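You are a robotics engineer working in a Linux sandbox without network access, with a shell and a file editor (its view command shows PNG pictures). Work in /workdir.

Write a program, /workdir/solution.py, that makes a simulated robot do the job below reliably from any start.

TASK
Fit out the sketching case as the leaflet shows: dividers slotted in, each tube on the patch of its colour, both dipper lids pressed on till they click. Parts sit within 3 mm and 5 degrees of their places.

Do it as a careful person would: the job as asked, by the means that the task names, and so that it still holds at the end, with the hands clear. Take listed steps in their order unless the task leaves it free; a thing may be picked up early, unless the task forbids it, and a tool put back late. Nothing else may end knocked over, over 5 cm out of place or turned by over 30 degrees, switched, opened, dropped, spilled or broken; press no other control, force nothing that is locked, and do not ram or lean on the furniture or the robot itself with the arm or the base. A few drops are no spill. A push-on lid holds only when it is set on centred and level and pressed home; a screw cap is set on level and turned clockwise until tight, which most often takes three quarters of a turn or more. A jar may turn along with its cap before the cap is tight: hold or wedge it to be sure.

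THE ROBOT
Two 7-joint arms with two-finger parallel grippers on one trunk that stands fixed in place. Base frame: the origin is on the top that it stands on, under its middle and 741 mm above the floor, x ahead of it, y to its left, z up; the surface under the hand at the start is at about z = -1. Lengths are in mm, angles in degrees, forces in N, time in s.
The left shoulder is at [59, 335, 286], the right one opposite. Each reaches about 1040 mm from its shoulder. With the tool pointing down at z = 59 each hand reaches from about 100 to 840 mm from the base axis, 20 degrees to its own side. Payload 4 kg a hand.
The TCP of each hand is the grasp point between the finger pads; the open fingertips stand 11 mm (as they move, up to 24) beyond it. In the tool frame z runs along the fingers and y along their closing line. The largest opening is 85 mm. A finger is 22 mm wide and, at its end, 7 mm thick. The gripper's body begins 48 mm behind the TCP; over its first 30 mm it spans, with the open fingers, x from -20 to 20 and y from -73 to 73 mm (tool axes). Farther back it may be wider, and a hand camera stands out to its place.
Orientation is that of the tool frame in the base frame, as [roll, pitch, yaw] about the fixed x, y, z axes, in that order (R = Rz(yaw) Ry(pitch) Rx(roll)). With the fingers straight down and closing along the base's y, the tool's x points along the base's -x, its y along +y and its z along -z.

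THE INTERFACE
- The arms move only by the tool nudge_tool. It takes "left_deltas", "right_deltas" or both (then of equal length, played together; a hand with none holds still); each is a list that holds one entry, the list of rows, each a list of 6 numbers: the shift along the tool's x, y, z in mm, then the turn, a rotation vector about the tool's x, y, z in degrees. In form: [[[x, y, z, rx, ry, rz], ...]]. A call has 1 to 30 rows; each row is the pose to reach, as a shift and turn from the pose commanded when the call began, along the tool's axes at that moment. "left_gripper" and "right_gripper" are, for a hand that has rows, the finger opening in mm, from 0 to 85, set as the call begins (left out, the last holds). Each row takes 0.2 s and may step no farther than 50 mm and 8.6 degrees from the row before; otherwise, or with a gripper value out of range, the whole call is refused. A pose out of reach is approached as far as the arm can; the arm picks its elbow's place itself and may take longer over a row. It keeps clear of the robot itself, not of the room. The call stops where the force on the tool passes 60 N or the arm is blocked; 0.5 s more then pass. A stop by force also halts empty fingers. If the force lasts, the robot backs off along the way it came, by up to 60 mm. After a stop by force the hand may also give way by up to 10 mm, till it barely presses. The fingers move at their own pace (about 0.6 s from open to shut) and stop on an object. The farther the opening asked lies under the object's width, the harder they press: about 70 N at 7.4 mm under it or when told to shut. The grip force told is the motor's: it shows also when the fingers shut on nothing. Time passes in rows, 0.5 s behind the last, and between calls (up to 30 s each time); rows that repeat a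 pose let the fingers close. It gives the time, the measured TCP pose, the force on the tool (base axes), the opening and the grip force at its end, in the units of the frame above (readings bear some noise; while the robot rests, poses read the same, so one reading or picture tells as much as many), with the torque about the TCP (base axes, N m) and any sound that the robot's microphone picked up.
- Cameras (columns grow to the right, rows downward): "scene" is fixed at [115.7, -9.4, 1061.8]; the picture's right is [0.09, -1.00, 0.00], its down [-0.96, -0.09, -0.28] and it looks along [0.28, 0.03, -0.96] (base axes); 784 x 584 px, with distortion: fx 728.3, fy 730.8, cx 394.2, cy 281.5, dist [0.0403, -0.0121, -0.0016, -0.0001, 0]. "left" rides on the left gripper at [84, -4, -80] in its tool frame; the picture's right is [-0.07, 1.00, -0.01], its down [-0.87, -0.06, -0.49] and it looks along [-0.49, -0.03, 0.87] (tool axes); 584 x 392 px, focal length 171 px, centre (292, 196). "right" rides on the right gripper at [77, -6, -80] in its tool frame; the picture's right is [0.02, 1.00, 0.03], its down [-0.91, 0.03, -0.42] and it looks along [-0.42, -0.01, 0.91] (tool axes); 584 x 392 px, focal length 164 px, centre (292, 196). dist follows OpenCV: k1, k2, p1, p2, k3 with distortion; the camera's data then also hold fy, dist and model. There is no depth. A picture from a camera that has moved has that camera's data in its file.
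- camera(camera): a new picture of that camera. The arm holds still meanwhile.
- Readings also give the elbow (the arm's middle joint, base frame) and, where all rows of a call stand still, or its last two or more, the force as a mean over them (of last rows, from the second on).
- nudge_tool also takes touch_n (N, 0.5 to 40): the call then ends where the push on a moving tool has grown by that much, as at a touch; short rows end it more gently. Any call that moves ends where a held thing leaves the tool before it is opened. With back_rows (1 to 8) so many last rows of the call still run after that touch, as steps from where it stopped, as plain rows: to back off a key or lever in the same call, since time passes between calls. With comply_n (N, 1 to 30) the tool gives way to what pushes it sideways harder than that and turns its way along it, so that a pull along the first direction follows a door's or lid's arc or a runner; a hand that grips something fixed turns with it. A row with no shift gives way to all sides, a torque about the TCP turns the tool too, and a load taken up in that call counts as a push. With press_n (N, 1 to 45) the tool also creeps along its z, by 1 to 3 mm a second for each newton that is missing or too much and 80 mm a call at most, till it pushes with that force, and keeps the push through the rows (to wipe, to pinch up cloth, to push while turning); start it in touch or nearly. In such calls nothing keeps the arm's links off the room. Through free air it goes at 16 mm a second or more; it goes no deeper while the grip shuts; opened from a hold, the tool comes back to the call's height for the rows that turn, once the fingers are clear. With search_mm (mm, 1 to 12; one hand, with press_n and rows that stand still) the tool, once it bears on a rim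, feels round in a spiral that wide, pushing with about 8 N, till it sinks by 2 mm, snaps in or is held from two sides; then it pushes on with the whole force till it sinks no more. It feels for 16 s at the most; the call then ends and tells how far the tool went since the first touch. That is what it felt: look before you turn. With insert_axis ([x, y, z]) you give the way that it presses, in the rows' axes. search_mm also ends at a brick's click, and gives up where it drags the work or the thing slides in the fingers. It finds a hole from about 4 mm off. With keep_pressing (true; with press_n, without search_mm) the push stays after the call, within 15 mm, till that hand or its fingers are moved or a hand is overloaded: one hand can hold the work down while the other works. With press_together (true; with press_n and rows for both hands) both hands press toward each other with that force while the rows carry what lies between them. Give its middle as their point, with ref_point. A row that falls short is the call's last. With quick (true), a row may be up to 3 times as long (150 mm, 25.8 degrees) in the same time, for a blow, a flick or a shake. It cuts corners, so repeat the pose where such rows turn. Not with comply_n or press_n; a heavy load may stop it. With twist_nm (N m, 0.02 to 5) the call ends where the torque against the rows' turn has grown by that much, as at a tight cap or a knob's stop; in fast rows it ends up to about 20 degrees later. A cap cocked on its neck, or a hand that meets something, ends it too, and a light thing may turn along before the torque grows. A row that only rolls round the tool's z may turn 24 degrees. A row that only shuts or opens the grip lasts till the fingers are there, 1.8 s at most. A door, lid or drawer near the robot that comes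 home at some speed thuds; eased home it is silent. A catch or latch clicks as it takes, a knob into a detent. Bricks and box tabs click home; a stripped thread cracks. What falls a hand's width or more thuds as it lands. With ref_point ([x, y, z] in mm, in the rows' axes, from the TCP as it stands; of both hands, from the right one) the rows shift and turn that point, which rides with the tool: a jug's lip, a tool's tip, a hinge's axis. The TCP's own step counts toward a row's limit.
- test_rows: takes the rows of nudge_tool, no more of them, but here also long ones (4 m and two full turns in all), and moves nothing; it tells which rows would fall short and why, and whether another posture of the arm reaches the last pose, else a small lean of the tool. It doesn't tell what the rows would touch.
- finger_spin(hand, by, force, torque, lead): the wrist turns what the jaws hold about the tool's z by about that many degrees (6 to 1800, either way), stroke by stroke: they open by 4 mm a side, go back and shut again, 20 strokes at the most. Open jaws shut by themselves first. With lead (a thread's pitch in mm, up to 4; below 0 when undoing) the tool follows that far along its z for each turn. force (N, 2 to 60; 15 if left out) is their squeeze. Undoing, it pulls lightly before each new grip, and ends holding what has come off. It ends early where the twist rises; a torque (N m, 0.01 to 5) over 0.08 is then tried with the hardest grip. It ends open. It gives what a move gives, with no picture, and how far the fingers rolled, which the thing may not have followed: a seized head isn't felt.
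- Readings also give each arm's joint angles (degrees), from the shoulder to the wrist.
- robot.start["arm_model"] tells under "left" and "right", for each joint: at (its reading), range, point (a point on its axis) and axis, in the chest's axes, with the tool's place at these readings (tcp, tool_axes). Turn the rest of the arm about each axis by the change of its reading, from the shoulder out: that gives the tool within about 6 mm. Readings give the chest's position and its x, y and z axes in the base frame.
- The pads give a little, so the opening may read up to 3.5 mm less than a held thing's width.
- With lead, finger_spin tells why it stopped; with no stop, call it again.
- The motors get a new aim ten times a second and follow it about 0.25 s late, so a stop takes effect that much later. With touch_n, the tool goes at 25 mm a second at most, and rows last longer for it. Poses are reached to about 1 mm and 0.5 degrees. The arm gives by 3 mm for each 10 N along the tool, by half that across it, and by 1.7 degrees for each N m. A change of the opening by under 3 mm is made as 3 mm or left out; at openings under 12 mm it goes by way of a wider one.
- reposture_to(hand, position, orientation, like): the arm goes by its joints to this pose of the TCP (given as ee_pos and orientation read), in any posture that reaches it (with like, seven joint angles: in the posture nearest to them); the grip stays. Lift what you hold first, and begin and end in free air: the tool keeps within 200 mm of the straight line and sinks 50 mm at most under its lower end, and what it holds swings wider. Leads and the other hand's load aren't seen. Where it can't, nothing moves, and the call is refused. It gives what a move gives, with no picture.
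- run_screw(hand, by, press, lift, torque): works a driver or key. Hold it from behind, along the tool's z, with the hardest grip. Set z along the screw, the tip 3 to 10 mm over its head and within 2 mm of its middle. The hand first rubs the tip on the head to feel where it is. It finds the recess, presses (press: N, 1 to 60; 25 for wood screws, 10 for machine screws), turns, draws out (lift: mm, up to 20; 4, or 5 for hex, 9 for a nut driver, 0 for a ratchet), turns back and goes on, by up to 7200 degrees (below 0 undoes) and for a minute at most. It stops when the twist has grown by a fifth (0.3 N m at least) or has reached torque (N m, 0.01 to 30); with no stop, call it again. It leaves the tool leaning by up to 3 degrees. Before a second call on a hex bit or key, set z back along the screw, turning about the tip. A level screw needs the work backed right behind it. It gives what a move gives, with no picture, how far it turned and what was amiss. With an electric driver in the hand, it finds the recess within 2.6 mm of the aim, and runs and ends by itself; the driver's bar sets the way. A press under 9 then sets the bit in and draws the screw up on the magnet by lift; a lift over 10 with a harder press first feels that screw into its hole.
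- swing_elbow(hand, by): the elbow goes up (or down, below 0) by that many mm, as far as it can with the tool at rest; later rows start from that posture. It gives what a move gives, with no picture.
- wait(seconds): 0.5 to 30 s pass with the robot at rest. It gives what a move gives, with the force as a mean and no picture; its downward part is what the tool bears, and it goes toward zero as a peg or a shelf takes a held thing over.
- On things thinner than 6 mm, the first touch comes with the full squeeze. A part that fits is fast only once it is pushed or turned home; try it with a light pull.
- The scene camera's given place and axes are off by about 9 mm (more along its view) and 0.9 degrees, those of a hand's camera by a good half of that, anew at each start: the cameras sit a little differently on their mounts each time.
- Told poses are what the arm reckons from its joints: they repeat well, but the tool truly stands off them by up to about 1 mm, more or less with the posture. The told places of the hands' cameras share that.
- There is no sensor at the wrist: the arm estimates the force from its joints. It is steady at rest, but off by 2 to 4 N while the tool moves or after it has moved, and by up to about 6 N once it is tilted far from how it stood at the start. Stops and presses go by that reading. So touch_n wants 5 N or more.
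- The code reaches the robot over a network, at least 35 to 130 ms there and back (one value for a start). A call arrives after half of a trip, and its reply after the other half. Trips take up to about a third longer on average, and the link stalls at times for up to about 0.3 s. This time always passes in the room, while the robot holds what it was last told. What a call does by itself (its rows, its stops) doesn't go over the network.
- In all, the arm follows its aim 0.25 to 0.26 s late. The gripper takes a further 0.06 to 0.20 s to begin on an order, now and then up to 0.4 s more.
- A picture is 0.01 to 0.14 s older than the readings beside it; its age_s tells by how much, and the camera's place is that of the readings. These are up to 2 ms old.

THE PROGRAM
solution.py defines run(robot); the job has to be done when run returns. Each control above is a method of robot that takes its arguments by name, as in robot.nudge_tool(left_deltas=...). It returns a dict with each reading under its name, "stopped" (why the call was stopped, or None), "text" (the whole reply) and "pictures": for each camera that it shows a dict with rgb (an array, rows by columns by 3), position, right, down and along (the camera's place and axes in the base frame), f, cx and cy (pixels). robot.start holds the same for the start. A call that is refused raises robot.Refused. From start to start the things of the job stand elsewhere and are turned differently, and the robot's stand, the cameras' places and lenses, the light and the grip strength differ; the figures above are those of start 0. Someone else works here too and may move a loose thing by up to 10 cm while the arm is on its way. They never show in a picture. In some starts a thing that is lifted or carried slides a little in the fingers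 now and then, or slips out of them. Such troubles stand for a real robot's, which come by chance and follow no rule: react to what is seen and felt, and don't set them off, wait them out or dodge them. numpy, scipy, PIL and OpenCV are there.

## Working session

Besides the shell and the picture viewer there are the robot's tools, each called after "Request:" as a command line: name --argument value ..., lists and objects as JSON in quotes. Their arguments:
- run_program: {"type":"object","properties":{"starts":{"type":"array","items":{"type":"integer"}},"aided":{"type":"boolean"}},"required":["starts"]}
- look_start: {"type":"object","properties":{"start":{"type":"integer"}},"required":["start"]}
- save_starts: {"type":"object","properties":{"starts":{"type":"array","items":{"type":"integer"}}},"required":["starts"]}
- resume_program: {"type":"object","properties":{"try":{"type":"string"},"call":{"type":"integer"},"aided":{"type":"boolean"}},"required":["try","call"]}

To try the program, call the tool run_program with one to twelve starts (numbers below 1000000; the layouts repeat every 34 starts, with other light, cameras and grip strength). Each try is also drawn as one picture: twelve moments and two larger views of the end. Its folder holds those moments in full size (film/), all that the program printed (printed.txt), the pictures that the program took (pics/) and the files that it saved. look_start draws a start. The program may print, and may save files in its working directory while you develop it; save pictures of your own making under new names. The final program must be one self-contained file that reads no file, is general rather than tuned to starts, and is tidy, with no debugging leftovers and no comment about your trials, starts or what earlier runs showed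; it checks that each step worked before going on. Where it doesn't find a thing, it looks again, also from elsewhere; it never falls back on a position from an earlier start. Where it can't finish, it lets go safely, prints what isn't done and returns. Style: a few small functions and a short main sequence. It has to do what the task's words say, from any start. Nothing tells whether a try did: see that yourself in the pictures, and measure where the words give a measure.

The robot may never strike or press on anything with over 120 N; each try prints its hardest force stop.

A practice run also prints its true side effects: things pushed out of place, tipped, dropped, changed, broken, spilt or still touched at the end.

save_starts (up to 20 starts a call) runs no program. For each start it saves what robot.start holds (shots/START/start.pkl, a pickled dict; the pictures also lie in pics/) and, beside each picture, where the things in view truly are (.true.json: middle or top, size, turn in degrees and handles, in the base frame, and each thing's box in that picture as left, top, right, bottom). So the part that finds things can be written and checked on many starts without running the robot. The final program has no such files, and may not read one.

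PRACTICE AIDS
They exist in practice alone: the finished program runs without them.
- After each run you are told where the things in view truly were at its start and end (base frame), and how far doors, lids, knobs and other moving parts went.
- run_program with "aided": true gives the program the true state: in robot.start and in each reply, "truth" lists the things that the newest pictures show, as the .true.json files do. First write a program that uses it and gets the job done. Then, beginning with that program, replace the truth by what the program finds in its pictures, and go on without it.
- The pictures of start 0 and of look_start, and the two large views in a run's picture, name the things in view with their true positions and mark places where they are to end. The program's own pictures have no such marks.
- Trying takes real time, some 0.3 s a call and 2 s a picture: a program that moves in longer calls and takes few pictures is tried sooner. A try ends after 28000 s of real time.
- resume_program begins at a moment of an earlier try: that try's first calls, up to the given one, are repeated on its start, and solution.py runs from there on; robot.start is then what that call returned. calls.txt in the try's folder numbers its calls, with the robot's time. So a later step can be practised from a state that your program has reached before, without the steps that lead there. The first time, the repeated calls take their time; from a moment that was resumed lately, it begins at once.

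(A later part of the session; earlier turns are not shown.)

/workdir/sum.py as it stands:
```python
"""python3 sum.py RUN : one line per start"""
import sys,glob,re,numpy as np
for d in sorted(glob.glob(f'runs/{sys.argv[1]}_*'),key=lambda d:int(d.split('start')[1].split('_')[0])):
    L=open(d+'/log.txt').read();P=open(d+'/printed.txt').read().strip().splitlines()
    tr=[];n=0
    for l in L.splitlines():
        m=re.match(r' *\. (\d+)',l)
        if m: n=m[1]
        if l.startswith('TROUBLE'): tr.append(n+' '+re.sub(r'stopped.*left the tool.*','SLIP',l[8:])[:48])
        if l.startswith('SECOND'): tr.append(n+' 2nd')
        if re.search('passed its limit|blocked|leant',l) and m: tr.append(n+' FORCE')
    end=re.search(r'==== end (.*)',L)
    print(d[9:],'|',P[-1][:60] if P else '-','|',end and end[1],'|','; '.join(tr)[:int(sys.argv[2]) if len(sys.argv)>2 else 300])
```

Request:
run_program --starts '[69,72,74,76,79,80,81,92,94,96,49,55]' --aided true

```text
start 69: the program ran to its end; ended at 1348 s after 853 calls; force stops 0; side effects: none; picture: runs/030_start69/film.png
truly, at the start (base frame, mm): long divider middle [469.0, 241.0, 20.0], turned 7.0 degrees; long divider middle [465.0, 276.0, 20.0], turned -173.0 degrees; short divider middle [460.0, 315.0, 20.0], turned -173.0 degrees; short divider middle [456.0, 353.0, 20.0], turned -173.0 degrees; short divider middle [451.0, 391.0, 20.0], turned -173.0 degrees; short divider middle [447.0, 429.0, 20.0], turned 7.0 degrees; yellow gouache tube middle [469.0, -233.0, 13.0], turned 171.0 degrees; red gouache tube middle [408.0, -250.0, 13.0], turned -172.0 degrees; blue gouache tube middle [268.0, -134.0, 3.0], turned 16.0 degrees; green gouache tube middle [288.0, -261.0, 9.0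], turned -32.0 degrees; white gouache tube middle [585.0, -250.0, 13.0], turned 121.0 degrees; water dipper middle [448.0, -102.0, 17.0], turned 93.0 degrees; travel brush middle [310.0, 342.0, 15.0], turned 97.0 degrees; water dipper middle [597.0, -168.0, 17.0], turned -2.0 degrees; travel brush middle [261.0, 337.0, 15.0], turned 97.0 degrees; round sponge middle [340.0, -157.0, 14.0]
truly, at the end (base frame, mm): long divider middle [461.0, 71.0, 18.0], turned -83.0 degrees; long divider middle [409.0, 64.0, 18.0], turned 97.0 degrees; short divider middle [494.0, -3.0, 18.0], turned 7.0 degrees; short divider middle [489.0, 48.0, 18.0], turned 7.0 degrees; short divider middle [482.0, 99.0, 18.0], turned 7.0 degrees; short divider middle [476.0, 150.0, 18.0], turned 7.0 degrees; yellow gouache tube middle [503.0, 181.0, 12.0], turned 96.0 degrees; red gouache tube middle [508.0, 126.0, 19.0], turned -82.0 degrees; blue gouache tube middle [513.0, 77.0, 19.0], turned -82.0 degrees; green gouache tube middle [520.0, 28.0, 19.0], turned -85.0 degrees; white gouache tube middle [525.0, -22.0, 19.0], turned -84.0 degrees; water dipper middle [424.0, 170.0, 22.0], turned 109.0 degrees; travel brush middle [391.0, 62.0, 26.0], turned -83.0 degrees; water dipper middle [430.0, 119.0, 22.0], turned 13.0 degrees; travel brush middle [371.0, 60.0, 26.0], turned -83.0 degrees; round sponge middle [436.0, 69.0, 20.0]
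The case is fitted out.

start 72: the program ran to its end; ended at 0 s after 0 calls; force stops 0; side effects: none; picture: runs/030_start72/film.png
truly, at the start (base frame, mm): long divider middle [534.0, 226.0, 25.0], turned 4.0 degrees; long divider middle [531.0, 261.0, 25.0], turned -176.0 degrees; short divider middle [528.0, 301.0, 25.0], turned -176.0 degrees; short divider middle [525.0, 339.0, 25.0], turned -176.0 degrees; short divider middle [522.0, 378.0, 25.0], turned -176.0 degrees; short divider middle [520.0, 417.0, 25.0], turned 4.0 degrees; yellow gouache tube middle [667.0, -252.0, 18.0], turned -26.0 degrees; red gouache tube middle [519.0, -274.0, 18.0], turned 135.0 degrees; blue gouache tube middle [315.0, -19.0, 7.0], turned -1.0 degrees; green gouache tube middle [600.0, -267.0, 18.0], turned -49.0 degrees; white gouache tube middle [454.0, -287.0, 18.0], turned 143.0 degrees; water dipper middle [511.0, -188.0, 22.0], turned -112.0 degrees; travel brush middle [377.0, 335.0, 20.0], turned 94.0 degrees; water dipper middle [669.0, -103.0, 22.0], turned -156.0 degrees; travel brush middle [329.0, 325.0, 20.0], turned 94.0 degrees; round sponge middle [572.0, -138.0, 19.0]
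truly, at the end (base frame, mm): long divider middle [534.0, 226.0, 25.0], turned 4.0 degrees; long divider middle [531.0, 261.0, 25.0], turned -176.0 degrees; short divider middle [528.0, 301.0, 25.0], turned -176.0 degrees; short divider middle [525.0, 339.0, 25.0], turned -176.0 degrees; short divider middle [522.0, 378.0, 25.0], turned -176.0 degrees; short divider middle [520.0, 417.0, 25.0], turned 4.0 degrees; yellow gouache tube middle [667.0, -252.0, 18.0], turned -26.0 degrees; red gouache tube middle [519.0, -274.0, 18.0], turned 135.0 degrees; blue gouache tube middle [315.0, -19.0, 7.0], turned -1.0 degrees; green gouache tube middle [600.0, -267.0, 18.0], turned -49.0 degrees; white gouache tube middle [454.0, -287.0, 18.0], turned 143.0 degrees; water dipper middle [511.0, -188.0, 22.0], turned -112.0 degrees; travel brush middle [377.0, 335.0, 20.0], turned 94.0 degrees; water dipper middle [669.0, -103.0, 22.0], turned -156.0 degrees; travel brush middle [329.0, 325.0, 20.0], turned 94.0 degrees; round sponge middle [572.0, -138.0, 19.0]
Cannot go on: the arm has no free way there
Not done: long divider, long divider, short divider, short divider, short divider, short divider, white tube, green tube, blue tube, red tube, yellow tube, dipper, dipper, lid, lid, soap, tape, sponge, brush, brush

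start 74: the program ran to its end; ended at 1221 s after 784 calls; force stops 0; side effects: none; picture: runs/030_start74/film.png
truly, at the start (base frame, mm): long divider middle [505.0, 152.0, 23.0], turned 174.0 degrees; long divider middle [509.0, 197.0, 20.0], turned 178.0 degrees; short divider middle [513.0, 231.0, 23.0], turned 174.0 degrees; short divider middle [517.0, 272.0, 23.0], turned -6.0 degrees; short divider middle [522.0, 312.0, 23.0], turned 174.0 degrees; short divider middle [526.0, 352.0, 23.0], turned -6.0 degrees; yellow gouache tube middle [574.0, -341.0, 16.0], turned 21.0 degrees; red gouache tube middle [388.0, -346.0, 16.0], turned 154.0 degrees; blue gouache tube middle [256.0, -328.0, 16.0], turned 174.0 degrees; green gouache tube middle [343.0, -319.0, 16.0], turned -26.0 degrees; white gouache tube middle [482.0, -385.0, 16.0], turned 166.0 degrees; water dipper middle [239.0, -5.0, 15.0], turned -35.0 degrees; travel brush middle [363.0, 295.0, 18.0], turned 84.0 degrees; water dipper middle [282.0, -247.0, 20.0], turned 70.0 degrees; travel brush middle [312.0, 300.0, 18.0], turned 84.0 degrees; round sponge middle [202.0, -369.0, 12.0]
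truly, at the end (base frame, mm): long divider middle [458.0, -22.0, 21.0], turned -96.0 degrees; long divider middle [403.0, -16.0, 21.0], turned -96.0 degrees; short divider middle [475.0, -106.0, 21.0], turned -6.0 degrees; short divider middle [480.0, -51.0, 21.0], turned -6.0 degrees; short divider middle [486.0, 2.0, 21.0], turned -6.0 degrees; short divider middle [492.0, 56.0, 21.0], turned -6.0 degrees; yellow gouache tube middle [524.0, 80.0, 22.0], turned -97.0 degrees; red gouache tube middle [519.0, 27.0, 22.0], turned -97.0 degrees; blue gouache tube middle [512.0, -27.0, 22.0], turned -95.0 degrees; green gouache tube middle [508.0, -84.0, 22.0], turned -96.0 degrees; white gouache tube middle [501.0, -137.0, 22.0], turned -95.0 degrees; water dipper middle [436.0, 35.0, 26.0], turned -34.0 degrees; travel brush middle [382.0, -15.0, 30.0], turned -96.0 degrees; water dipper middle [442.0, 89.0, 26.0], turned 68.0 degrees; travel brush middle [361.0, -11.0, 30.0], turned -96.0 degrees; round sponge middle [428.0, -20.0, 23.0]
The case is fitted out.

start 76: the program ran to its end; ended at 1250 s after 829 calls; force stops 0; side effects: none; picture: runs/030_start76/film.png
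truly, at the start (base frame, mm): long divider middle [487.0, -168.0, 26.0], turned 6.0 degrees; long divider middle [491.0, -204.0, 26.0], turned 6.0 degrees; short divider middle [495.0, -243.0, 26.0], turned -174.0 degrees; short divider middle [499.0, -281.0, 26.0], turned -174.0 degrees; short divider middle [504.0, -320.0, 26.0], turned 6.0 degrees; short divider middle [508.0, -358.0, 26.0], turned 6.0 degrees; yellow gouache tube middle [411.0, 343.0, 19.0], turned -77.0 degrees; red gouache tube middle [273.0, 298.0, 15.0], turned -75.0 degrees; blue gouache tube middle [499.0, 367.0, 19.0], turned -161.0 degrees; green gouache tube middle [633.0, 298.0, 19.0], turned 176.0 degrees; white gouache tube middle [566.0, 338.0, 19.0], turned 11.0 degrees; water dipper middle [645.0, 206.0, 23.0], turned 25.0 degrees; travel brush middle [647.0, -272.0, 21.0], turned -84.0 degrees; water dipper middle [356.0, 164.0, 23.0], turned 92.0 degrees; travel brush middle [696.0, -267.0, 21.0], turned -84.0 degrees; round sponge middle [388.0, 245.0, 20.0]
truly, at the end (base frame, mm): long divider middle [497.0, 4.0, 24.0], turned -84.0 degrees; long divider middle [550.0, 10.0, 24.0], turned -84.0 degrees; short divider middle [465.0, 79.0, 24.0], turned -174.0 degrees; short divider middle [470.0, 28.0, 24.0], turned -174.0 degrees; short divider middle [476.0, -24.0, 24.0], turned -174.0 degrees; short divider middle [482.0, -76.0, 24.0], turned -174.0 degrees; yellow gouache tube middle [454.0, -106.0, 25.0], turned 95.0 degrees; red gouache tube middle [450.0, -55.0, 25.0], turned 97.0 degrees; blue gouache tube middle [444.0, -2.0, 25.0], turned 95.0 degrees; green gouache tube middle [438.0, 49.0, 25.0], turned 96.0 degrees; white gouache tube middle [433.0,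 103.0, 25.0], turned 97.0 degrees; water dipper middle [530.0, -45.0, 28.0], turned 26.0 degrees; travel brush middle [568.0, 12.0, 32.0], turned 96.0 degrees; water dipper middle [533.0, -96.0, 28.0], turned 67.0 degrees; travel brush middle [589.0, 13.0, 32.0], turned 96.0 degrees; round sponge middle [523.0, 7.0, 26.0]
The case is fitted out.

start 79: the program ran to its end; ended at 1277 s after 787 calls; force stops 0; side effects: none; picture: runs/030_start79/film.png
truly, at the start (base frame, mm): long divider middle [369.0, 231.0, 30.0], turned -176.0 degrees; long divider middle [366.0, 267.0, 30.0], turned -176.0 degrees; short divider middle [363.0, 307.0, 30.0], turned 4.0 degrees; short divider middle [360.0, 347.0, 30.0], turned -176.0 degrees; short divider middle [357.0, 386.0, 30.0], turned -176.0 degrees; short divider middle [354.0, 425.0, 30.0], turned -176.0 degrees; yellow gouache tube middle [286.0, -273.0, 23.0], turned 173.0 degrees; red gouache tube middle [509.0, -286.0, 23.0], turned -122.0 degrees; blue gouache tube middle [208.0, -316.0, 23.0], turned -170.0 degrees; green gouache tube middle [397.0, -351.0, 12.0], turned 98.0 degrees; white gouache tube middle [376.0, -257.0, 23.0], turned 133.0 degrees; water dipper middle [166.0, -71.0, 27.0], turned -6.0 degrees; travel brush middle [209.0, 342.0, 25.0], turned -86.0 degrees; water dipper middle [501.0, -167.0, 27.0], turned -91.0 degrees; travel brush middle [159.0, 338.0, 25.0], turned 94.0 degrees; round sponge middle [433.0, -180.0, 24.0]
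truly, at the end (base frame, mm): long divider middle [354.0, 57.0, 28.0], turned -86.0 degrees; long divider middle [300.0, 53.0, 28.0], turned -85.0 degrees; short divider middle [385.0, -20.0, 28.0], turned 5.0 degrees; short divider middle [381.0, 32.0, 28.0], turned 4.0 degrees; short divider middle [377.0, 85.0, 28.0], turned 4.0 degrees; short divider middle [372.0, 137.0, 28.0], turned 4.0 degrees; yellow gouache tube middle [400.0, 166.0, 29.0], turned -83.0 degrees; red gouache tube middle [403.0, 112.0, 29.0], turned -83.0 degrees; blue gouache tube middle [408.0, 60.0, 29.0], turned -86.0 degrees; green gouache tube middle [413.0, 8.0, 29.0], turned -84.0 degrees; white gouache tube middle [416.0, -45.0, 29.0], turned -85.0 degrees; water dipper middle [319.0, 159.0, 33.0], turned -5.0 degrees; travel brush middle [281.0, 51.0, 36.0], turned -86.0 degrees; water dipper middle [324.0, 108.0, 33.0], turned -74.0 degrees; travel brush middle [260.0, 49.0, 36.0], turned -86.0 degrees; round sponge middle [327.0, 54.0, 30.0]
The case is fitted out.

start 80: the program ran to its end; ended at 1369 s after 905 calls; force stops 0; side effects: none; picture: runs/030_start80/film.png
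truly, at the start (base frame, mm): long divider middle [395.0, 230.0, 24.0], turned -170.0 degrees; long divider middle [392.0, 272.0, 27.0], turned -174.0 degrees; short divider middle [388.0, 311.0, 27.0], turned 6.0 degrees; short divider middle [384.0, 349.0, 27.0], turned 6.0 degrees; short divider middle [380.0, 387.0, 27.0], turned -174.0 degrees; short divider middle [376.0, 425.0, 27.0], turned -174.0 degrees; yellow gouache tube middle [310.0, -214.0, 21.0], turned 88.0 degrees; red gouache tube middle [547.0, -264.0, 21.0], turned 66.0 degrees; blue gouache tube middle [235.0, -341.0, 11.0], turned -121.0 degrees; green gouache tube middle [450.0, -259.0, 21.0], turned 159.0 degrees; white gouache tube middle [385.0, -252.0, 21.0], turned 158.0 degrees; water dipper middle [541.0, 112.0, 24.0], turned -83.0 degrees; travel brush middle [237.0, 340.0, 22.0], turned 96.0 degrees; water dipper middle [572.0, -167.0, 24.0], turned -174.0 degrees; travel brush middle [189.0, 335.0, 22.0], turned 96.0 degrees; round sponge middle [476.0, -150.0, 22.0]
truly, at the end (base frame, mm): long divider middle [386.0, 67.0, 25.0], turned -84.0 degrees; long divider middle [334.0, 61.0, 25.0], turned -84.0 degrees; short divider middle [418.0, -7.0, 25.0], turned 6.0 degrees; short divider middle [413.0, 44.0, 25.0], turned 6.0 degrees; short divider middle [408.0, 95.0, 25.0], turned 6.0 degrees; short divider middle [402.0, 146.0, 25.0], turned 6.0 degrees; yellow gouache tube middle [428.0, 172.0, 26.0], turned -85.0 degrees; red gouache tube middle [433.0, 122.0, 26.0], turned -83.0 degrees; blue gouache tube middle [439.0, 73.0, 26.0], turned -83.0 degrees; green gouache tube middle [444.0, 22.0, 26.0], turned -84.0 degrees; white gouache tube middle [450.0, -29.0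, 26.0], turned -85.0 degrees; travel brush middle [315.0, 60.0, 33.0], turned -84.0 degrees; water dipper middle [355.0, 116.0, 30.0], turned -177.0 degrees; travel brush middle [295.0, 59.0, 33.0], turned -84.0 degrees; round sponge middle [358.0, 65.0, 27.0]; low-tack tape roll middle [365.0, 12.0, 25.0], turned -33.0 degrees
The case is fitted out.

start 81: the program ran to its end; ended at 1250 s after 808 calls; force stops 0; side effects: none; picture: runs/030_start81/film.png
truly, at the start (base frame, mm): long divider middle [464.0, 208.0, 30.0], turned -177.0 degrees; long divider middle [462.0, 244.0, 30.0], turned -177.0 degrees; short divider middle [460.0, 285.0, 30.0], turned 3.0 degrees; short divider middle [458.0, 325.0, 30.0], turned 3.0 degrees; short divider middle [456.0, 364.0, 30.0], turned -177.0 degrees; short divider middle [454.0, 404.0, 30.0], turned 3.0 degrees; yellow gouache tube middle [382.0, -301.0, 23.0], turned 7.0 degrees; red gouache tube middle [645.0, -247.0, 18.0], turned 142.0 degrees; blue gouache tube middle [277.0, -300.0, 23.0], turned 145.0 degrees; green gouache tube middle [529.0, -284.0, 23.0], turned -26.0 degrees; white gouache tube middle [449.0, -297.0, 23.0], turned 157.0 degrees; water dipper middle [519.0, -216.0, 26.0], turned -18.0 degrees; travel brush middle [306.0, 324.0, 24.0], turned 93.0 degrees; water dipper middle [609.0, -73.0, 26.0], turned -114.0 degrees; travel brush middle [256.0, 315.0, 24.0], turned 93.0 degrees; round sponge middle [270.0, -213.0, 24.0]
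truly, at the end (base frame, mm): long divider middle [444.0, 32.0, 28.0], turned -87.0 degrees; long divider middle [390.0, 30.0, 28.0], turned 93.0 degrees; short divider middle [472.0, -47.0, 28.0], turned 3.0 degrees; short divider middle [470.0, 6.0, 28.0], turned 3.0 degrees; short divider middle [468.0, 60.0, 28.0], turned 2.0 degrees; short divider middle [465.0, 113.0, 28.0], turned 2.0 degrees; yellow gouache tube middle [495.0, 142.0, 29.0], turned -89.0 degrees; red gouache tube middle [498.0, 88.0, 29.0], turned -89.0 degrees; blue gouache tube middle [499.0, 34.0, 29.0], turned -87.0 degrees; green gouache tube middle [500.0, -19.0, 29.0], turned -89.0 degrees; white gouache tube middle [505.0, -70.0, 29.0], turned -88.0 degrees; water dipper middle [415.0, 84.0, 32.0], turned -5.0 degrees; travel brush middle [370.0, 28.0, 36.0], turned -87.0 degrees; water dipper middle [412.0, 136.0, 32.0], turned -102.0 degrees; travel brush middle [349.0, 27.0, 36.0], turned -87.0 degrees; round sponge middle [417.0, 32.0, 30.0]
The case is fitted out.

start 92: the program ran to its end; ended at 1572 s after 965 calls; force stops 0; side effects: none; picture: runs/030_start92/film.png
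truly, at the start (base frame, mm): long divider middle [475.0, 181.0, 26.0], turned 179.0 degrees; long divider middle [475.0, 219.0, 26.0], turned 179.0 degrees; short divider middle [476.0, 261.0, 26.0], turned 179.0 degrees; short divider middle [474.0, 308.0, 26.0], turned 5.0 degrees; short divider middle [477.0, 342.0, 26.0], turned 179.0 degrees; short divider middle [478.0, 383.0, 26.0], turned -1.0 degrees; yellow gouache tube middle [243.0, -361.0, 19.0], turned 173.0 degrees; red gouache tube middle [406.0, -327.0, 19.0], turned -166.0 degrees; blue gouache tube middle [346.0, -341.0, 19.0], turned -175.0 degrees; green gouache tube middle [497.0, -343.0, 19.0], turned -1.0 degrees; white gouache tube middle [570.0, -344.0, 19.0], turned 148.0 degrees; water dipper middle [222.0, -248.0, 19.0], turned -158.0 degrees; travel brush middle [320.0, 311.0, 21.0], turned -91.0 degrees; water dipper middle [596.0, -117.0, 23.0], turned 69.0 degrees; travel brush middle [268.0, 312.0, 21.0], turned -91.0 degrees; round sponge middle [221.0, 23.0, 15.0]
truly, at the end (base frame, mm): long divider middle [443.0, 2.0, 24.0], turned 89.0 degrees; long divider middle [387.0, 3.0, 24.0], turned 89.0 degrees; short divider middle [467.0, -80.0, 24.0], turned -1.0 degrees; short divider middle [468.0, -26.0, 24.0], turned -1.0 degrees; short divider middle [469.0, 29.0, 24.0], turned -1.0 degrees; short divider middle [469.0, 84.0, 24.0], turned -1.0 degrees; yellow gouache tube middle [500.0, 109.0, 25.0], turned -91.0 degrees; red gouache tube middle [501.0, 57.0, 25.0], turned -91.0 degrees; blue gouache tube middle [500.0, -1.0, 25.0], turned -90.0 degrees; green gouache tube middle [498.0, -53.0, 25.0], turned -92.0 degrees; white gouache tube middle [498.0, -107.0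, 25.0], turned -92.0 degrees; water dipper middle [417.0, 56.0, 29.0], turned -166.0 degrees; travel brush middle [367.0, 4.0, 32.0], turned -91.0 degrees; water dipper middle [417.0, 112.0, 29.0], turned 42.0 degrees; travel brush middle [345.0, 3.0, 33.0], turned -91.0 degrees; round sponge middle [413.0, 2.0, 26.0]
The case is fitted out.

start 94: the program ran to its end; ended at 1243 s after 469 calls; force stops 0; side effects: none; picture: runs/030_start94/film.png
truly, at the start (base frame, mm): long divider middle [538.0, 211.0, 25.0], turned 3.0 degrees; long divider middle [536.0, 248.0, 25.0], turned -177.0 degrees; short divider middle [535.0, 288.0, 25.0], turned -177.0 degrees; short divider middle [533.0, 328.0, 25.0], turned -177.0 degrees; short divider middle [531.0, 367.0, 25.0], turned -177.0 degrees; short divider middle [545.0, 407.0, 25.0], turned -177.0 degrees; yellow gouache tube middle [512.0, -227.0, 18.0], turned -27.0 degrees; red gouache tube middle [572.0, -304.0, 18.0], turned -44.0 degrees; blue gouache tube middle [309.0, -304.0, 7.0], turned -179.0 degrees; green gouache tube middle [427.0, -316.0, 18.0], turned 120.0 degrees; white gouache tube middle [654.0, -270.0, 18.0], turned 1.0 degrees; water dipper middle [695.0, -282.0, 22.0], turned -69.0 degrees; travel brush middle [381.0, 328.0, 20.0], turned 93.0 degrees; water dipper middle [673.0, 16.0, 22.0], turned -156.0 degrees; travel brush middle [331.0, 326.0, 20.0], turned 93.0 degrees; round sponge middle [420.0, -231.0, 19.0]
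truly, at the end (base frame, mm): long divider middle [518.0, 35.0, 23.0], turned 93.0 degrees; long divider middle [536.0, 248.0, 25.0], turned -177.0 degrees; short divider middle [535.0, 288.0, 25.0], turned -177.0 degrees; short divider middle [533.0, 328.0, 25.0], turned -177.0 degrees; short divider middle [531.0, 367.0, 25.0], turned -177.0 degrees; short divider middle [545.0, 407.0, 25.0], turned -177.0 degrees; yellow gouache tube middle [512.0, -227.0, 18.0], turned -27.0 degrees; red gouache tube middle [572.0, -304.0, 18.0], turned -44.0 degrees; blue gouache tube middle [309.0, -304.0, 7.0], turned -179.0 degrees; green gouache tube middle [427.0, -316.0, 18.0], turned 120.0 degrees; white gouache tube middle [654.0, -270.0, 18.0], turned 1.0 degrees; water dipper middle [695.0, -282.0, 22.0], turned -69.0 degrees; travel brush middle [381.0, 328.0, 20.0], turned 93.0 degrees; water dipper middle [673.0, 16.0, 22.0], turned -156.0 degrees; travel brush middle [331.0, 326.0, 20.0], turned 93.0 degrees; round sponge middle [420.0, -231.0, 19.0]
Cannot go on: given up
Not done: long divider, short divider, short divider, short divider, short divider, white tube, green tube, blue tube, red tube, yellow tube, dipper, dipper, lid, lid, soap, tape, sponge, brush, brush

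start 96: the program ran to its end; ended at 1473 s after 881 calls; force stops 0; side effects: none; picture: runs/030_start96/film.png
truly, at the start (base frame, mm): long divider middle [537.0, 175.0, 25.0], turned 175.0 degrees; long divider middle [540.0, 210.0, 25.0], turned 175.0 degrees; short divider middle [544.0, 249.0, 25.0], turned -5.0 degrees; short divider middle [547.0, 288.0, 25.0], turned 175.0 degrees; short divider middle [550.0, 326.0, 25.0], turned 175.0 degrees; short divider middle [553.0, 365.0, 25.0], turned -5.0 degrees; yellow gouache tube middle [385.0, -290.0, 18.0], turned 22.0 degrees; red gouache tube middle [663.0, -305.0, 9.0], turned 37.0 degrees; blue gouache tube middle [263.0, -241.0, 13.0], turned 124.0 degrees; green gouache tube middle [458.0, -328.0, 18.0], turned -161.0 degrees; white gouache tube middle [551.0, -307.0, 18.0], turned -14.0 degrees; water dipper middle [485.0, -179.0, 22.0], turned 140.0 degrees; travel brush middle [401.0, 307.0, 20.0], turned 85.0 degrees; water dipper middle [563.0, -226.0, 22.0], turned -95.0 degrees; travel brush middle [352.0, 311.0, 20.0], turned -95.0 degrees; round sponge middle [592.0, -398.0, 13.0]
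truly, at the end (base frame, mm): long divider middle [496.0, 8.0, 23.0], turned -95.0 degrees; long divider middle [443.0, 12.0, 23.0], turned -95.0 degrees; short divider middle [513.0, -70.0, 23.0], turned -5.0 degrees; short divider middle [517.0, -20.0, 23.0], turned -5.0 degrees; short divider middle [521.0, 31.0, 23.0], turned -5.0 degrees; short divider middle [526.0, 83.0, 23.0], turned -5.0 degrees; yellow gouache tube middle [557.0, 108.0, 24.0], turned -95.0 degrees; red gouache tube middle [553.0, 53.0, 24.0], turned -95.0 degrees; blue gouache tube middle [549.0, 3.0, 24.0], turned -95.0 degrees; green gouache tube middle [545.0, -49.0, 24.0], turned -94.0 degrees; white gouache tube middle [540.0, -99.0, 24.0], turned -97.0 degrees; water dipper middle [479.0, 113.0, 27.0], turned -177.0 degrees; travel brush middle [424.0, 14.0, 31.0], turned -95.0 degrees; water dipper middle [474.0, 62.0, 27.0], turned -96.0 degrees; travel brush middle [404.0, 16.0, 31.0], turned -95.0 degrees; round sponge middle [469.0, 11.0, 25.0]
The case is fitted out.

start 49: the program ran to its end; ended at 1333 s after 827 calls; force stops 0; side effects: none; picture: runs/030_start49/film.png
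truly, at the start (base frame, mm): long divider middle [391.0, 187.0, 23.0], turned 0.0 degrees; long divider middle [391.0, 225.0, 23.0], turned -180.0 degrees; short divider middle [391.0, 267.0, 23.0], turned 0.0 degrees; short divider middle [391.0, 308.0, 23.0], turned -180.0 degrees; short divider middle [391.0, 348.0, 23.0], turned -180.0 degrees; short divider middle [390.0, 389.0, 23.0], turned -180.0 degrees; yellow gouache tube middle [437.0, -328.0, 16.0], turned 84.0 degrees; red gouache tube middle [339.0, -317.0, 16.0], turned 20.0 degrees; blue gouache tube middle [177.0, -226.0, 16.0], turned 33.0 degrees; green gouache tube middle [207.0, -310.0, 16.0], turned -30.0 degrees; white gouache tube middle [283.0, -358.0, 16.0], turned 179.0 degrees; water dipper middle [184.0, -117.0, 19.0], turned 44.0 degrees; travel brush middle [235.0, 314.0, 17.0], turned 90.0 degrees; water dipper middle [398.0, -209.0, 19.0], turned -79.0 degrees; travel brush middle [183.0, 314.0, 18.0], turned -90.0 degrees; round sponge middle [503.0, -173.0, 17.0]
truly, at the end (base frame, mm): long divider middle [363.0, 8.0, 21.0], turned -90.0 degrees; long divider middle [308.0, 8.0, 21.0], turned 90.0 degrees; short divider middle [389.0, -73.0, 21.0], turned 0.0 degrees; short divider middle [389.0, -19.0, 21.0], turned 0.0 degrees; short divider middle [389.0, 36.0, 21.0], turned 0.0 degrees; short divider middle [388.0, 89.0, 21.0], turned 0.0 degrees; yellow gouache tube middle [419.0, 117.0, 22.0], turned -88.0 degrees; red gouache tube middle [419.0, 62.0, 22.0], turned -91.0 degrees; blue gouache tube middle [420.0, 9.0, 22.0], turned -91.0 degrees; green gouache tube middle [420.0, -46.0, 22.0], turned -90.0 degrees; white gouache tube middle [420.0, -101.0, 22.0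], turned -88.0 degrees; water dipper middle [336.0, 119.0, 25.0], turned 43.0 degrees; travel brush middle [288.0, 8.0, 29.0], turned -90.0 degrees; water dipper middle [335.0, 64.0, 25.0], turned -32.0 degrees; travel brush middle [266.0, 7.0, 29.0], turned -90.0 degrees; round sponge middle [336.0, 9.0, 23.0]
The case is fitted out.

start 55: the program ran to its end; ended at 1405 s after 871 calls; force stops 0; side effects: none; picture: runs/030_start55/film.png
truly, at the start (base frame, mm): long divider middle [490.0, 187.0, 24.0], turned 178.0 degrees; long divider middle [491.0, 222.0, 24.0], turned 178.0 degrees; short divider middle [492.0, 261.0, 24.0], turned 178.0 degrees; short divider middle [493.0, 299.0, 24.0], turned -2.0 degrees; short divider middle [494.0, 337.0, 24.0], turned 178.0 degrees; short divider middle [495.0, 375.0, 24.0], turned 178.0 degrees; yellow gouache tube middle [513.0, -377.0, 7.0], turned -78.0 degrees; red gouache tube middle [633.0, -319.0, 13.0], turned 68.0 degrees; blue gouache tube middle [237.0, -253.0, 13.0], turned -78.0 degrees; green gouache tube middle [632.0, -239.0, 13.0], turned -93.0 degrees; white gouache tube middle [396.0, -319.0, 18.0], turned -149.0 degrees; water dipper middle [572.0, -185.0, 21.0], turned 143.0 degrees; travel brush middle [348.0, 309.0, 19.0], turned -92.0 degrees; water dipper middle [535.0, -230.0, 21.0], turned 35.0 degrees; travel brush middle [299.0, 311.0, 19.0], turned 88.0 degrees; round sponge middle [247.0, -351.0, 14.0]
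truly, at the end (base frame, mm): long divider middle [458.0, 22.0, 22.0], turned -92.0 degrees; long divider middle [406.0, 22.0, 22.0], turned -91.0 degrees; short divider middle [480.0, -56.0, 22.0], turned -2.0 degrees; short divider middle [481.0, -5.0, 22.0], turned -2.0 degrees; short divider middle [482.0, 46.0, 22.0], turned -2.0 degrees; short divider middle [484.0, 97.0, 22.0], turned -1.0 degrees; yellow gouache tube middle [515.0, 121.0, 23.0], turned -92.0 degrees; red gouache tube middle [511.0, 69.0, 23.0], turned -91.0 degrees; blue gouache tube middle [510.0, 18.0, 23.0], turned -91.0 degrees; green gouache tube middle [508.0, -30.0, 23.0], turned -92.0 degrees; white gouache tube middle [508.0, -81.0, 23.0], turned -90.0 degrees; water dipper middle [435.0, 123.0, 26.0], turned -172.0 degrees; travel brush middle [388.0, 22.0, 30.0], turned -92.0 degrees; water dipper middle [433.0, 72.0, 26.0], turned 48.0 degrees; travel brush middle [367.0, 23.0, 30.0], turned -92.0 degrees; round sponge middle [432.0, 22.0, 24.0]
The case is fitted out.
```

```bash
cd /workdir && python3 sum.py 030 260; cat runs/030_start72/log.txt | head; grep -v "^ \. " runs/030_start94/log.txt | cut -c1-200 | sed -n 1,110p | grep -v "^found\|^ not" | head -70
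```

```text
start49 | The case is fitted out. | call 827 cpu 209.92 MB 324 | 725 2nd
start55 | The case is fitted out. | call 871 cpu 218.03 MB 322 | 310 green tube it needs a better grip; 531 lid it is not in the fingers; 750 sponge it needs a better grip
start69 | The case is fitted out. | call 853 cpu 255.8 MB 329 | 420 yellow tube it is no longer there
start72 | Not done: long divider, long divider, short divider, short d | None | 
start74 | The case is fitted out. | call 784 cpu 195.24 MB 327 | 
start76 | The case is fitted out. | call 829 cpu 169.98 MB 330 | 
start79 | The case is fitted out. | call 787 cpu 224.39 MB 323 | 178 2nd; 422 yellow tube it is not in the fingers
start80 | The case is fitted out. | call 905 cpu 225.64 MB 325 | 216 2nd; 402 red tube SLIP
start81 | The case is fitted out. | call 808 cpu 205.35 MB 328 | 243 white tube it is no longer there; 414 2nd
start92 | The case is fitted out. | call 965 cpu 266.44 MB 326 | 196 2nd; 499 dipper SLIP; 545 dipper SLIP; 568 dipper it is no longer there; 790 soap SLIP
start94 | Not done: long divider, short divider, short divider, short  | None | 107 long divider it is no longer there; 159 long divider it is not in the fingers; 197 long divider neither hand can take it; 233 long divider neither hand can take it; 269 long divider neither hand can take it; 328 long divider it is not in the fingers; 377 l
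start96 | The case is fitted out. | call 881 cpu 260.29 MB 326 | 151 2nd; 764 2nd
 . None l t 0.0 [327.1 322.4 292.7] az 180.0 [-0.2 0. ] F [0. 0. 0.] M [0. 0. 0.] w 85.2 0.2 J [ -98 -26 -68 112 -24 80 -143]  
 . None r t 0.0 [375.6 -13. 341.8] az 180.0 [-0. 0.] F [0. 0. 0.] M [0. 0. 0.] w 85.2 0.1 J [ 46 19 2 77 0 84 136]  
spot 0.41 [512. 48.5 12. ] 6.0
spot 0.52 [521. 33.5 12. ] 3.0
cal right 6 [516.62 35.96 12.02] [0.05 0.01 2.52] 1.0047 [ 2.58 -0.91 -2.07 0.23 -0.04 -0.07] [1.05 1.05 1.11]
cal left 6 [515.41 35.71 12. ] [0.13 0.07 2.97] 1.0095 [ 0.52 -4.19 4.7 0.25 0.15 -1.05] [0.89 0.93 0.94]
==== long divider call 68 cpu 79.18 MB 326
plan left 1.28 19.84 tilt 0.42
seen long divider [ 30.8 173.3 14.6] yaw 0.0 tilt [0.1 0.1] support 0.78 moved [ 0.89 -0.03 0.94 -0.3 0.4 -179.96] [0.17 0.78] last 0.89 3
gripped long divider 0.16 36.6
hold [ 0.16 -0.65 -0.14 0.13 -0.08 0.47] 0.59 slid [ 3.96 -0.48 -4.92 0.1 -7.48 0.39] 0.62 w 0.16 37.4
truehold long divider [ 0.87 -0.09 0.85] tilt 0 0.42
case [ 0.27 0.14 -0.28 -0.01 0.01 0.05] support 0.7
hold [-0.08 -0.07 -0.25 0.02 -0.05 0.1 ] 0.72 slid [-5.49 -0.16 -4.52 0.04 1.2 0.05] 0.74 w 0.16 37.1
truehold long divider [0.16 0.48 1.52] tilt 0 0.33
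case [ 0.18 -0.08 0.38 -0.02 0.02 -0.02] support 0.73
hold [-0.12 -0.09 0.1 0.03 0.11 -0.05] 0.72 slid [-0.58 -0.09 -0.31 0.05 0.27 -0.03] 0.72 w 0.16 37.0
truehold long divider [-0.55 0.61 0.28] tilt 0 0.07
down long divider [ 0.52 -0.58 0.67 -0.11 0.06 -0.07] short 0.67
case [-0.06 -0.08 0.02 -0.01 0.04 0.01] support 0.57
SEAT long divider [-0.74 -0.38 0.26 0.28 -0.02 0. ] support 0.69 [0.69 0.69]
trueseat long divider [-0.8 -1.2 -0.42] yaw -0.01 tilt 0
==== long divider call 96 cpu 80.92 MB 326
plan right 61.97 19.84 tilt 25.08
seen long divider [ 35.3 -381.1 10.8] yaw -0.3 tilt [-19.9 -0.4] support 0.25 moved [ 1.89 1.46 -5.91 -174.83 -0.04 1.04] [0.07 0.45] last 0.34 3
TROUBLE long divider it is no longer there
==== retry call 108 cpu 87.39 MB 326
changes [6. 8.]
examined [ 33.4 -382.31 4.81] [114, 116, 118, 121] long divider [ 16. -389.3 4.6] yaw 179.5 tilt [-167.1 3.6] support 0.49 true [-34. 387. 6.] tilt 0
amount 9.32
examined [-324.5 -201. 33. ] [124, 126, 128] long divider [-312.6 -208.9 44.4] yaw -35.5 tilt [ 40.9 -13.4] support 0.03 true [304. 224. -33.] tilt 0
amount 129.95
examined [-330.5 -210. 33. ] [131, 133, 135] long divider [-323.8 -206.2 48.7] yaw -41.0 tilt [103.8 -66.9] support 0.03 true [315. 222. -38.] tilt 0
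amount 140.94
examined [-258.5 -262.5 33. ] [138, 140, 142, 144] long divider [-256.8 -258.5 51.8] yaw 131.7 tilt [-36.6 47.6] support 0.04 true [246. 271. -41.] tilt 0
amount 42.71
plan right 56.47 19.84 tilt 12.84
seen long divider [ 10.6 -391.6 3.7] yaw -0.6 tilt [22.4 0.2] support 0.39 moved [ 5.39 -2.54 0.35 0.4 -178.84 14.93] [0.15 0.51] last 0.33 3
gripped long divider -3.84 32.7
hold [-0. -0.01 -0. 0. -0. 0. ] 0.01 slid [ 2.42 -0. -6.12 -0. -5.44 -0. ] 0.01 w -3.84 32.7
truehold long divider [ -11.64 -339.53 221.32] tilt 0 17.31
TROUBLE long divider it is not in the fingers
==== retry call 160 cpu 168.84 MB 326
changes [8.]
examined [ 10.57 -391.64 3.72] [166, 168, 170, 175] long divider [ -16.7 -394.9 -0.4] yaw -0.5 tilt [-130.6 1. ] support 0.49 true [ -1. 394. 11.] tilt 0
amount 6.66
amount 13.83
examined [-102.5 12. 33. ] [181, 183, 185, 187] long divider [-101.7 5.6 19.1] yaw 89.5 tilt [ -2.2 155.8] support 0.19 true [104. -1. -8.] tilt 0
amount 13.79
examined [-116. -0. 7.] [190, 192, 194, 196] long divider [-113.7 8.2 -17.6] yaw -91.1 tilt [ 17.7 161.5] support 0.72 true [117. -3. 29.] tilt 0
amount 16.81
TROUBLE long divider neither hand can take it
==== retry call 197 cpu 226.57 MB 326
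changes [8. 7.]
examined [ 10.57 -391.64 3.72] [202, 204, 206, 211] long divider [ -5.5 -394.8 0.1] yaw 179.5 tilt [-131.9 1. ] support 0.49 true [-12. 394. 11.] tilt 0
amount 6.3
amount 13.83
examined [-102.5 12. 33. ] [217, 219, 221, 223] long divider [-101.9 -3.5 19.8] yaw -90.4 tilt [ 1.4 157.1] support 0.23 true [104. 8. -9.] tilt 0
amount 14.97
examined [-116. -0. 7.] [226, 228, 230, 232] long divider [-117.6 5.3 -4.2] yaw 89.6 tilt [ -4.4 162.7] support 0.66 true [120. 0. 15.] tilt 0
amount 9.0
TROUBLE long divider neither hand can take it
==== retry call 233 cpu 278.56 MB 326
changes [8. 7. 6.]
examined [ 10.57 -391.64 3.72] [238, 240, 242, 247] long divider [ -9.1 -395. -0.3] yaw -0.5 tilt [-132. 1.] support 0.50 true [ -9. 394. 11.] tilt 0
amount 6.16
amount 13.83
```

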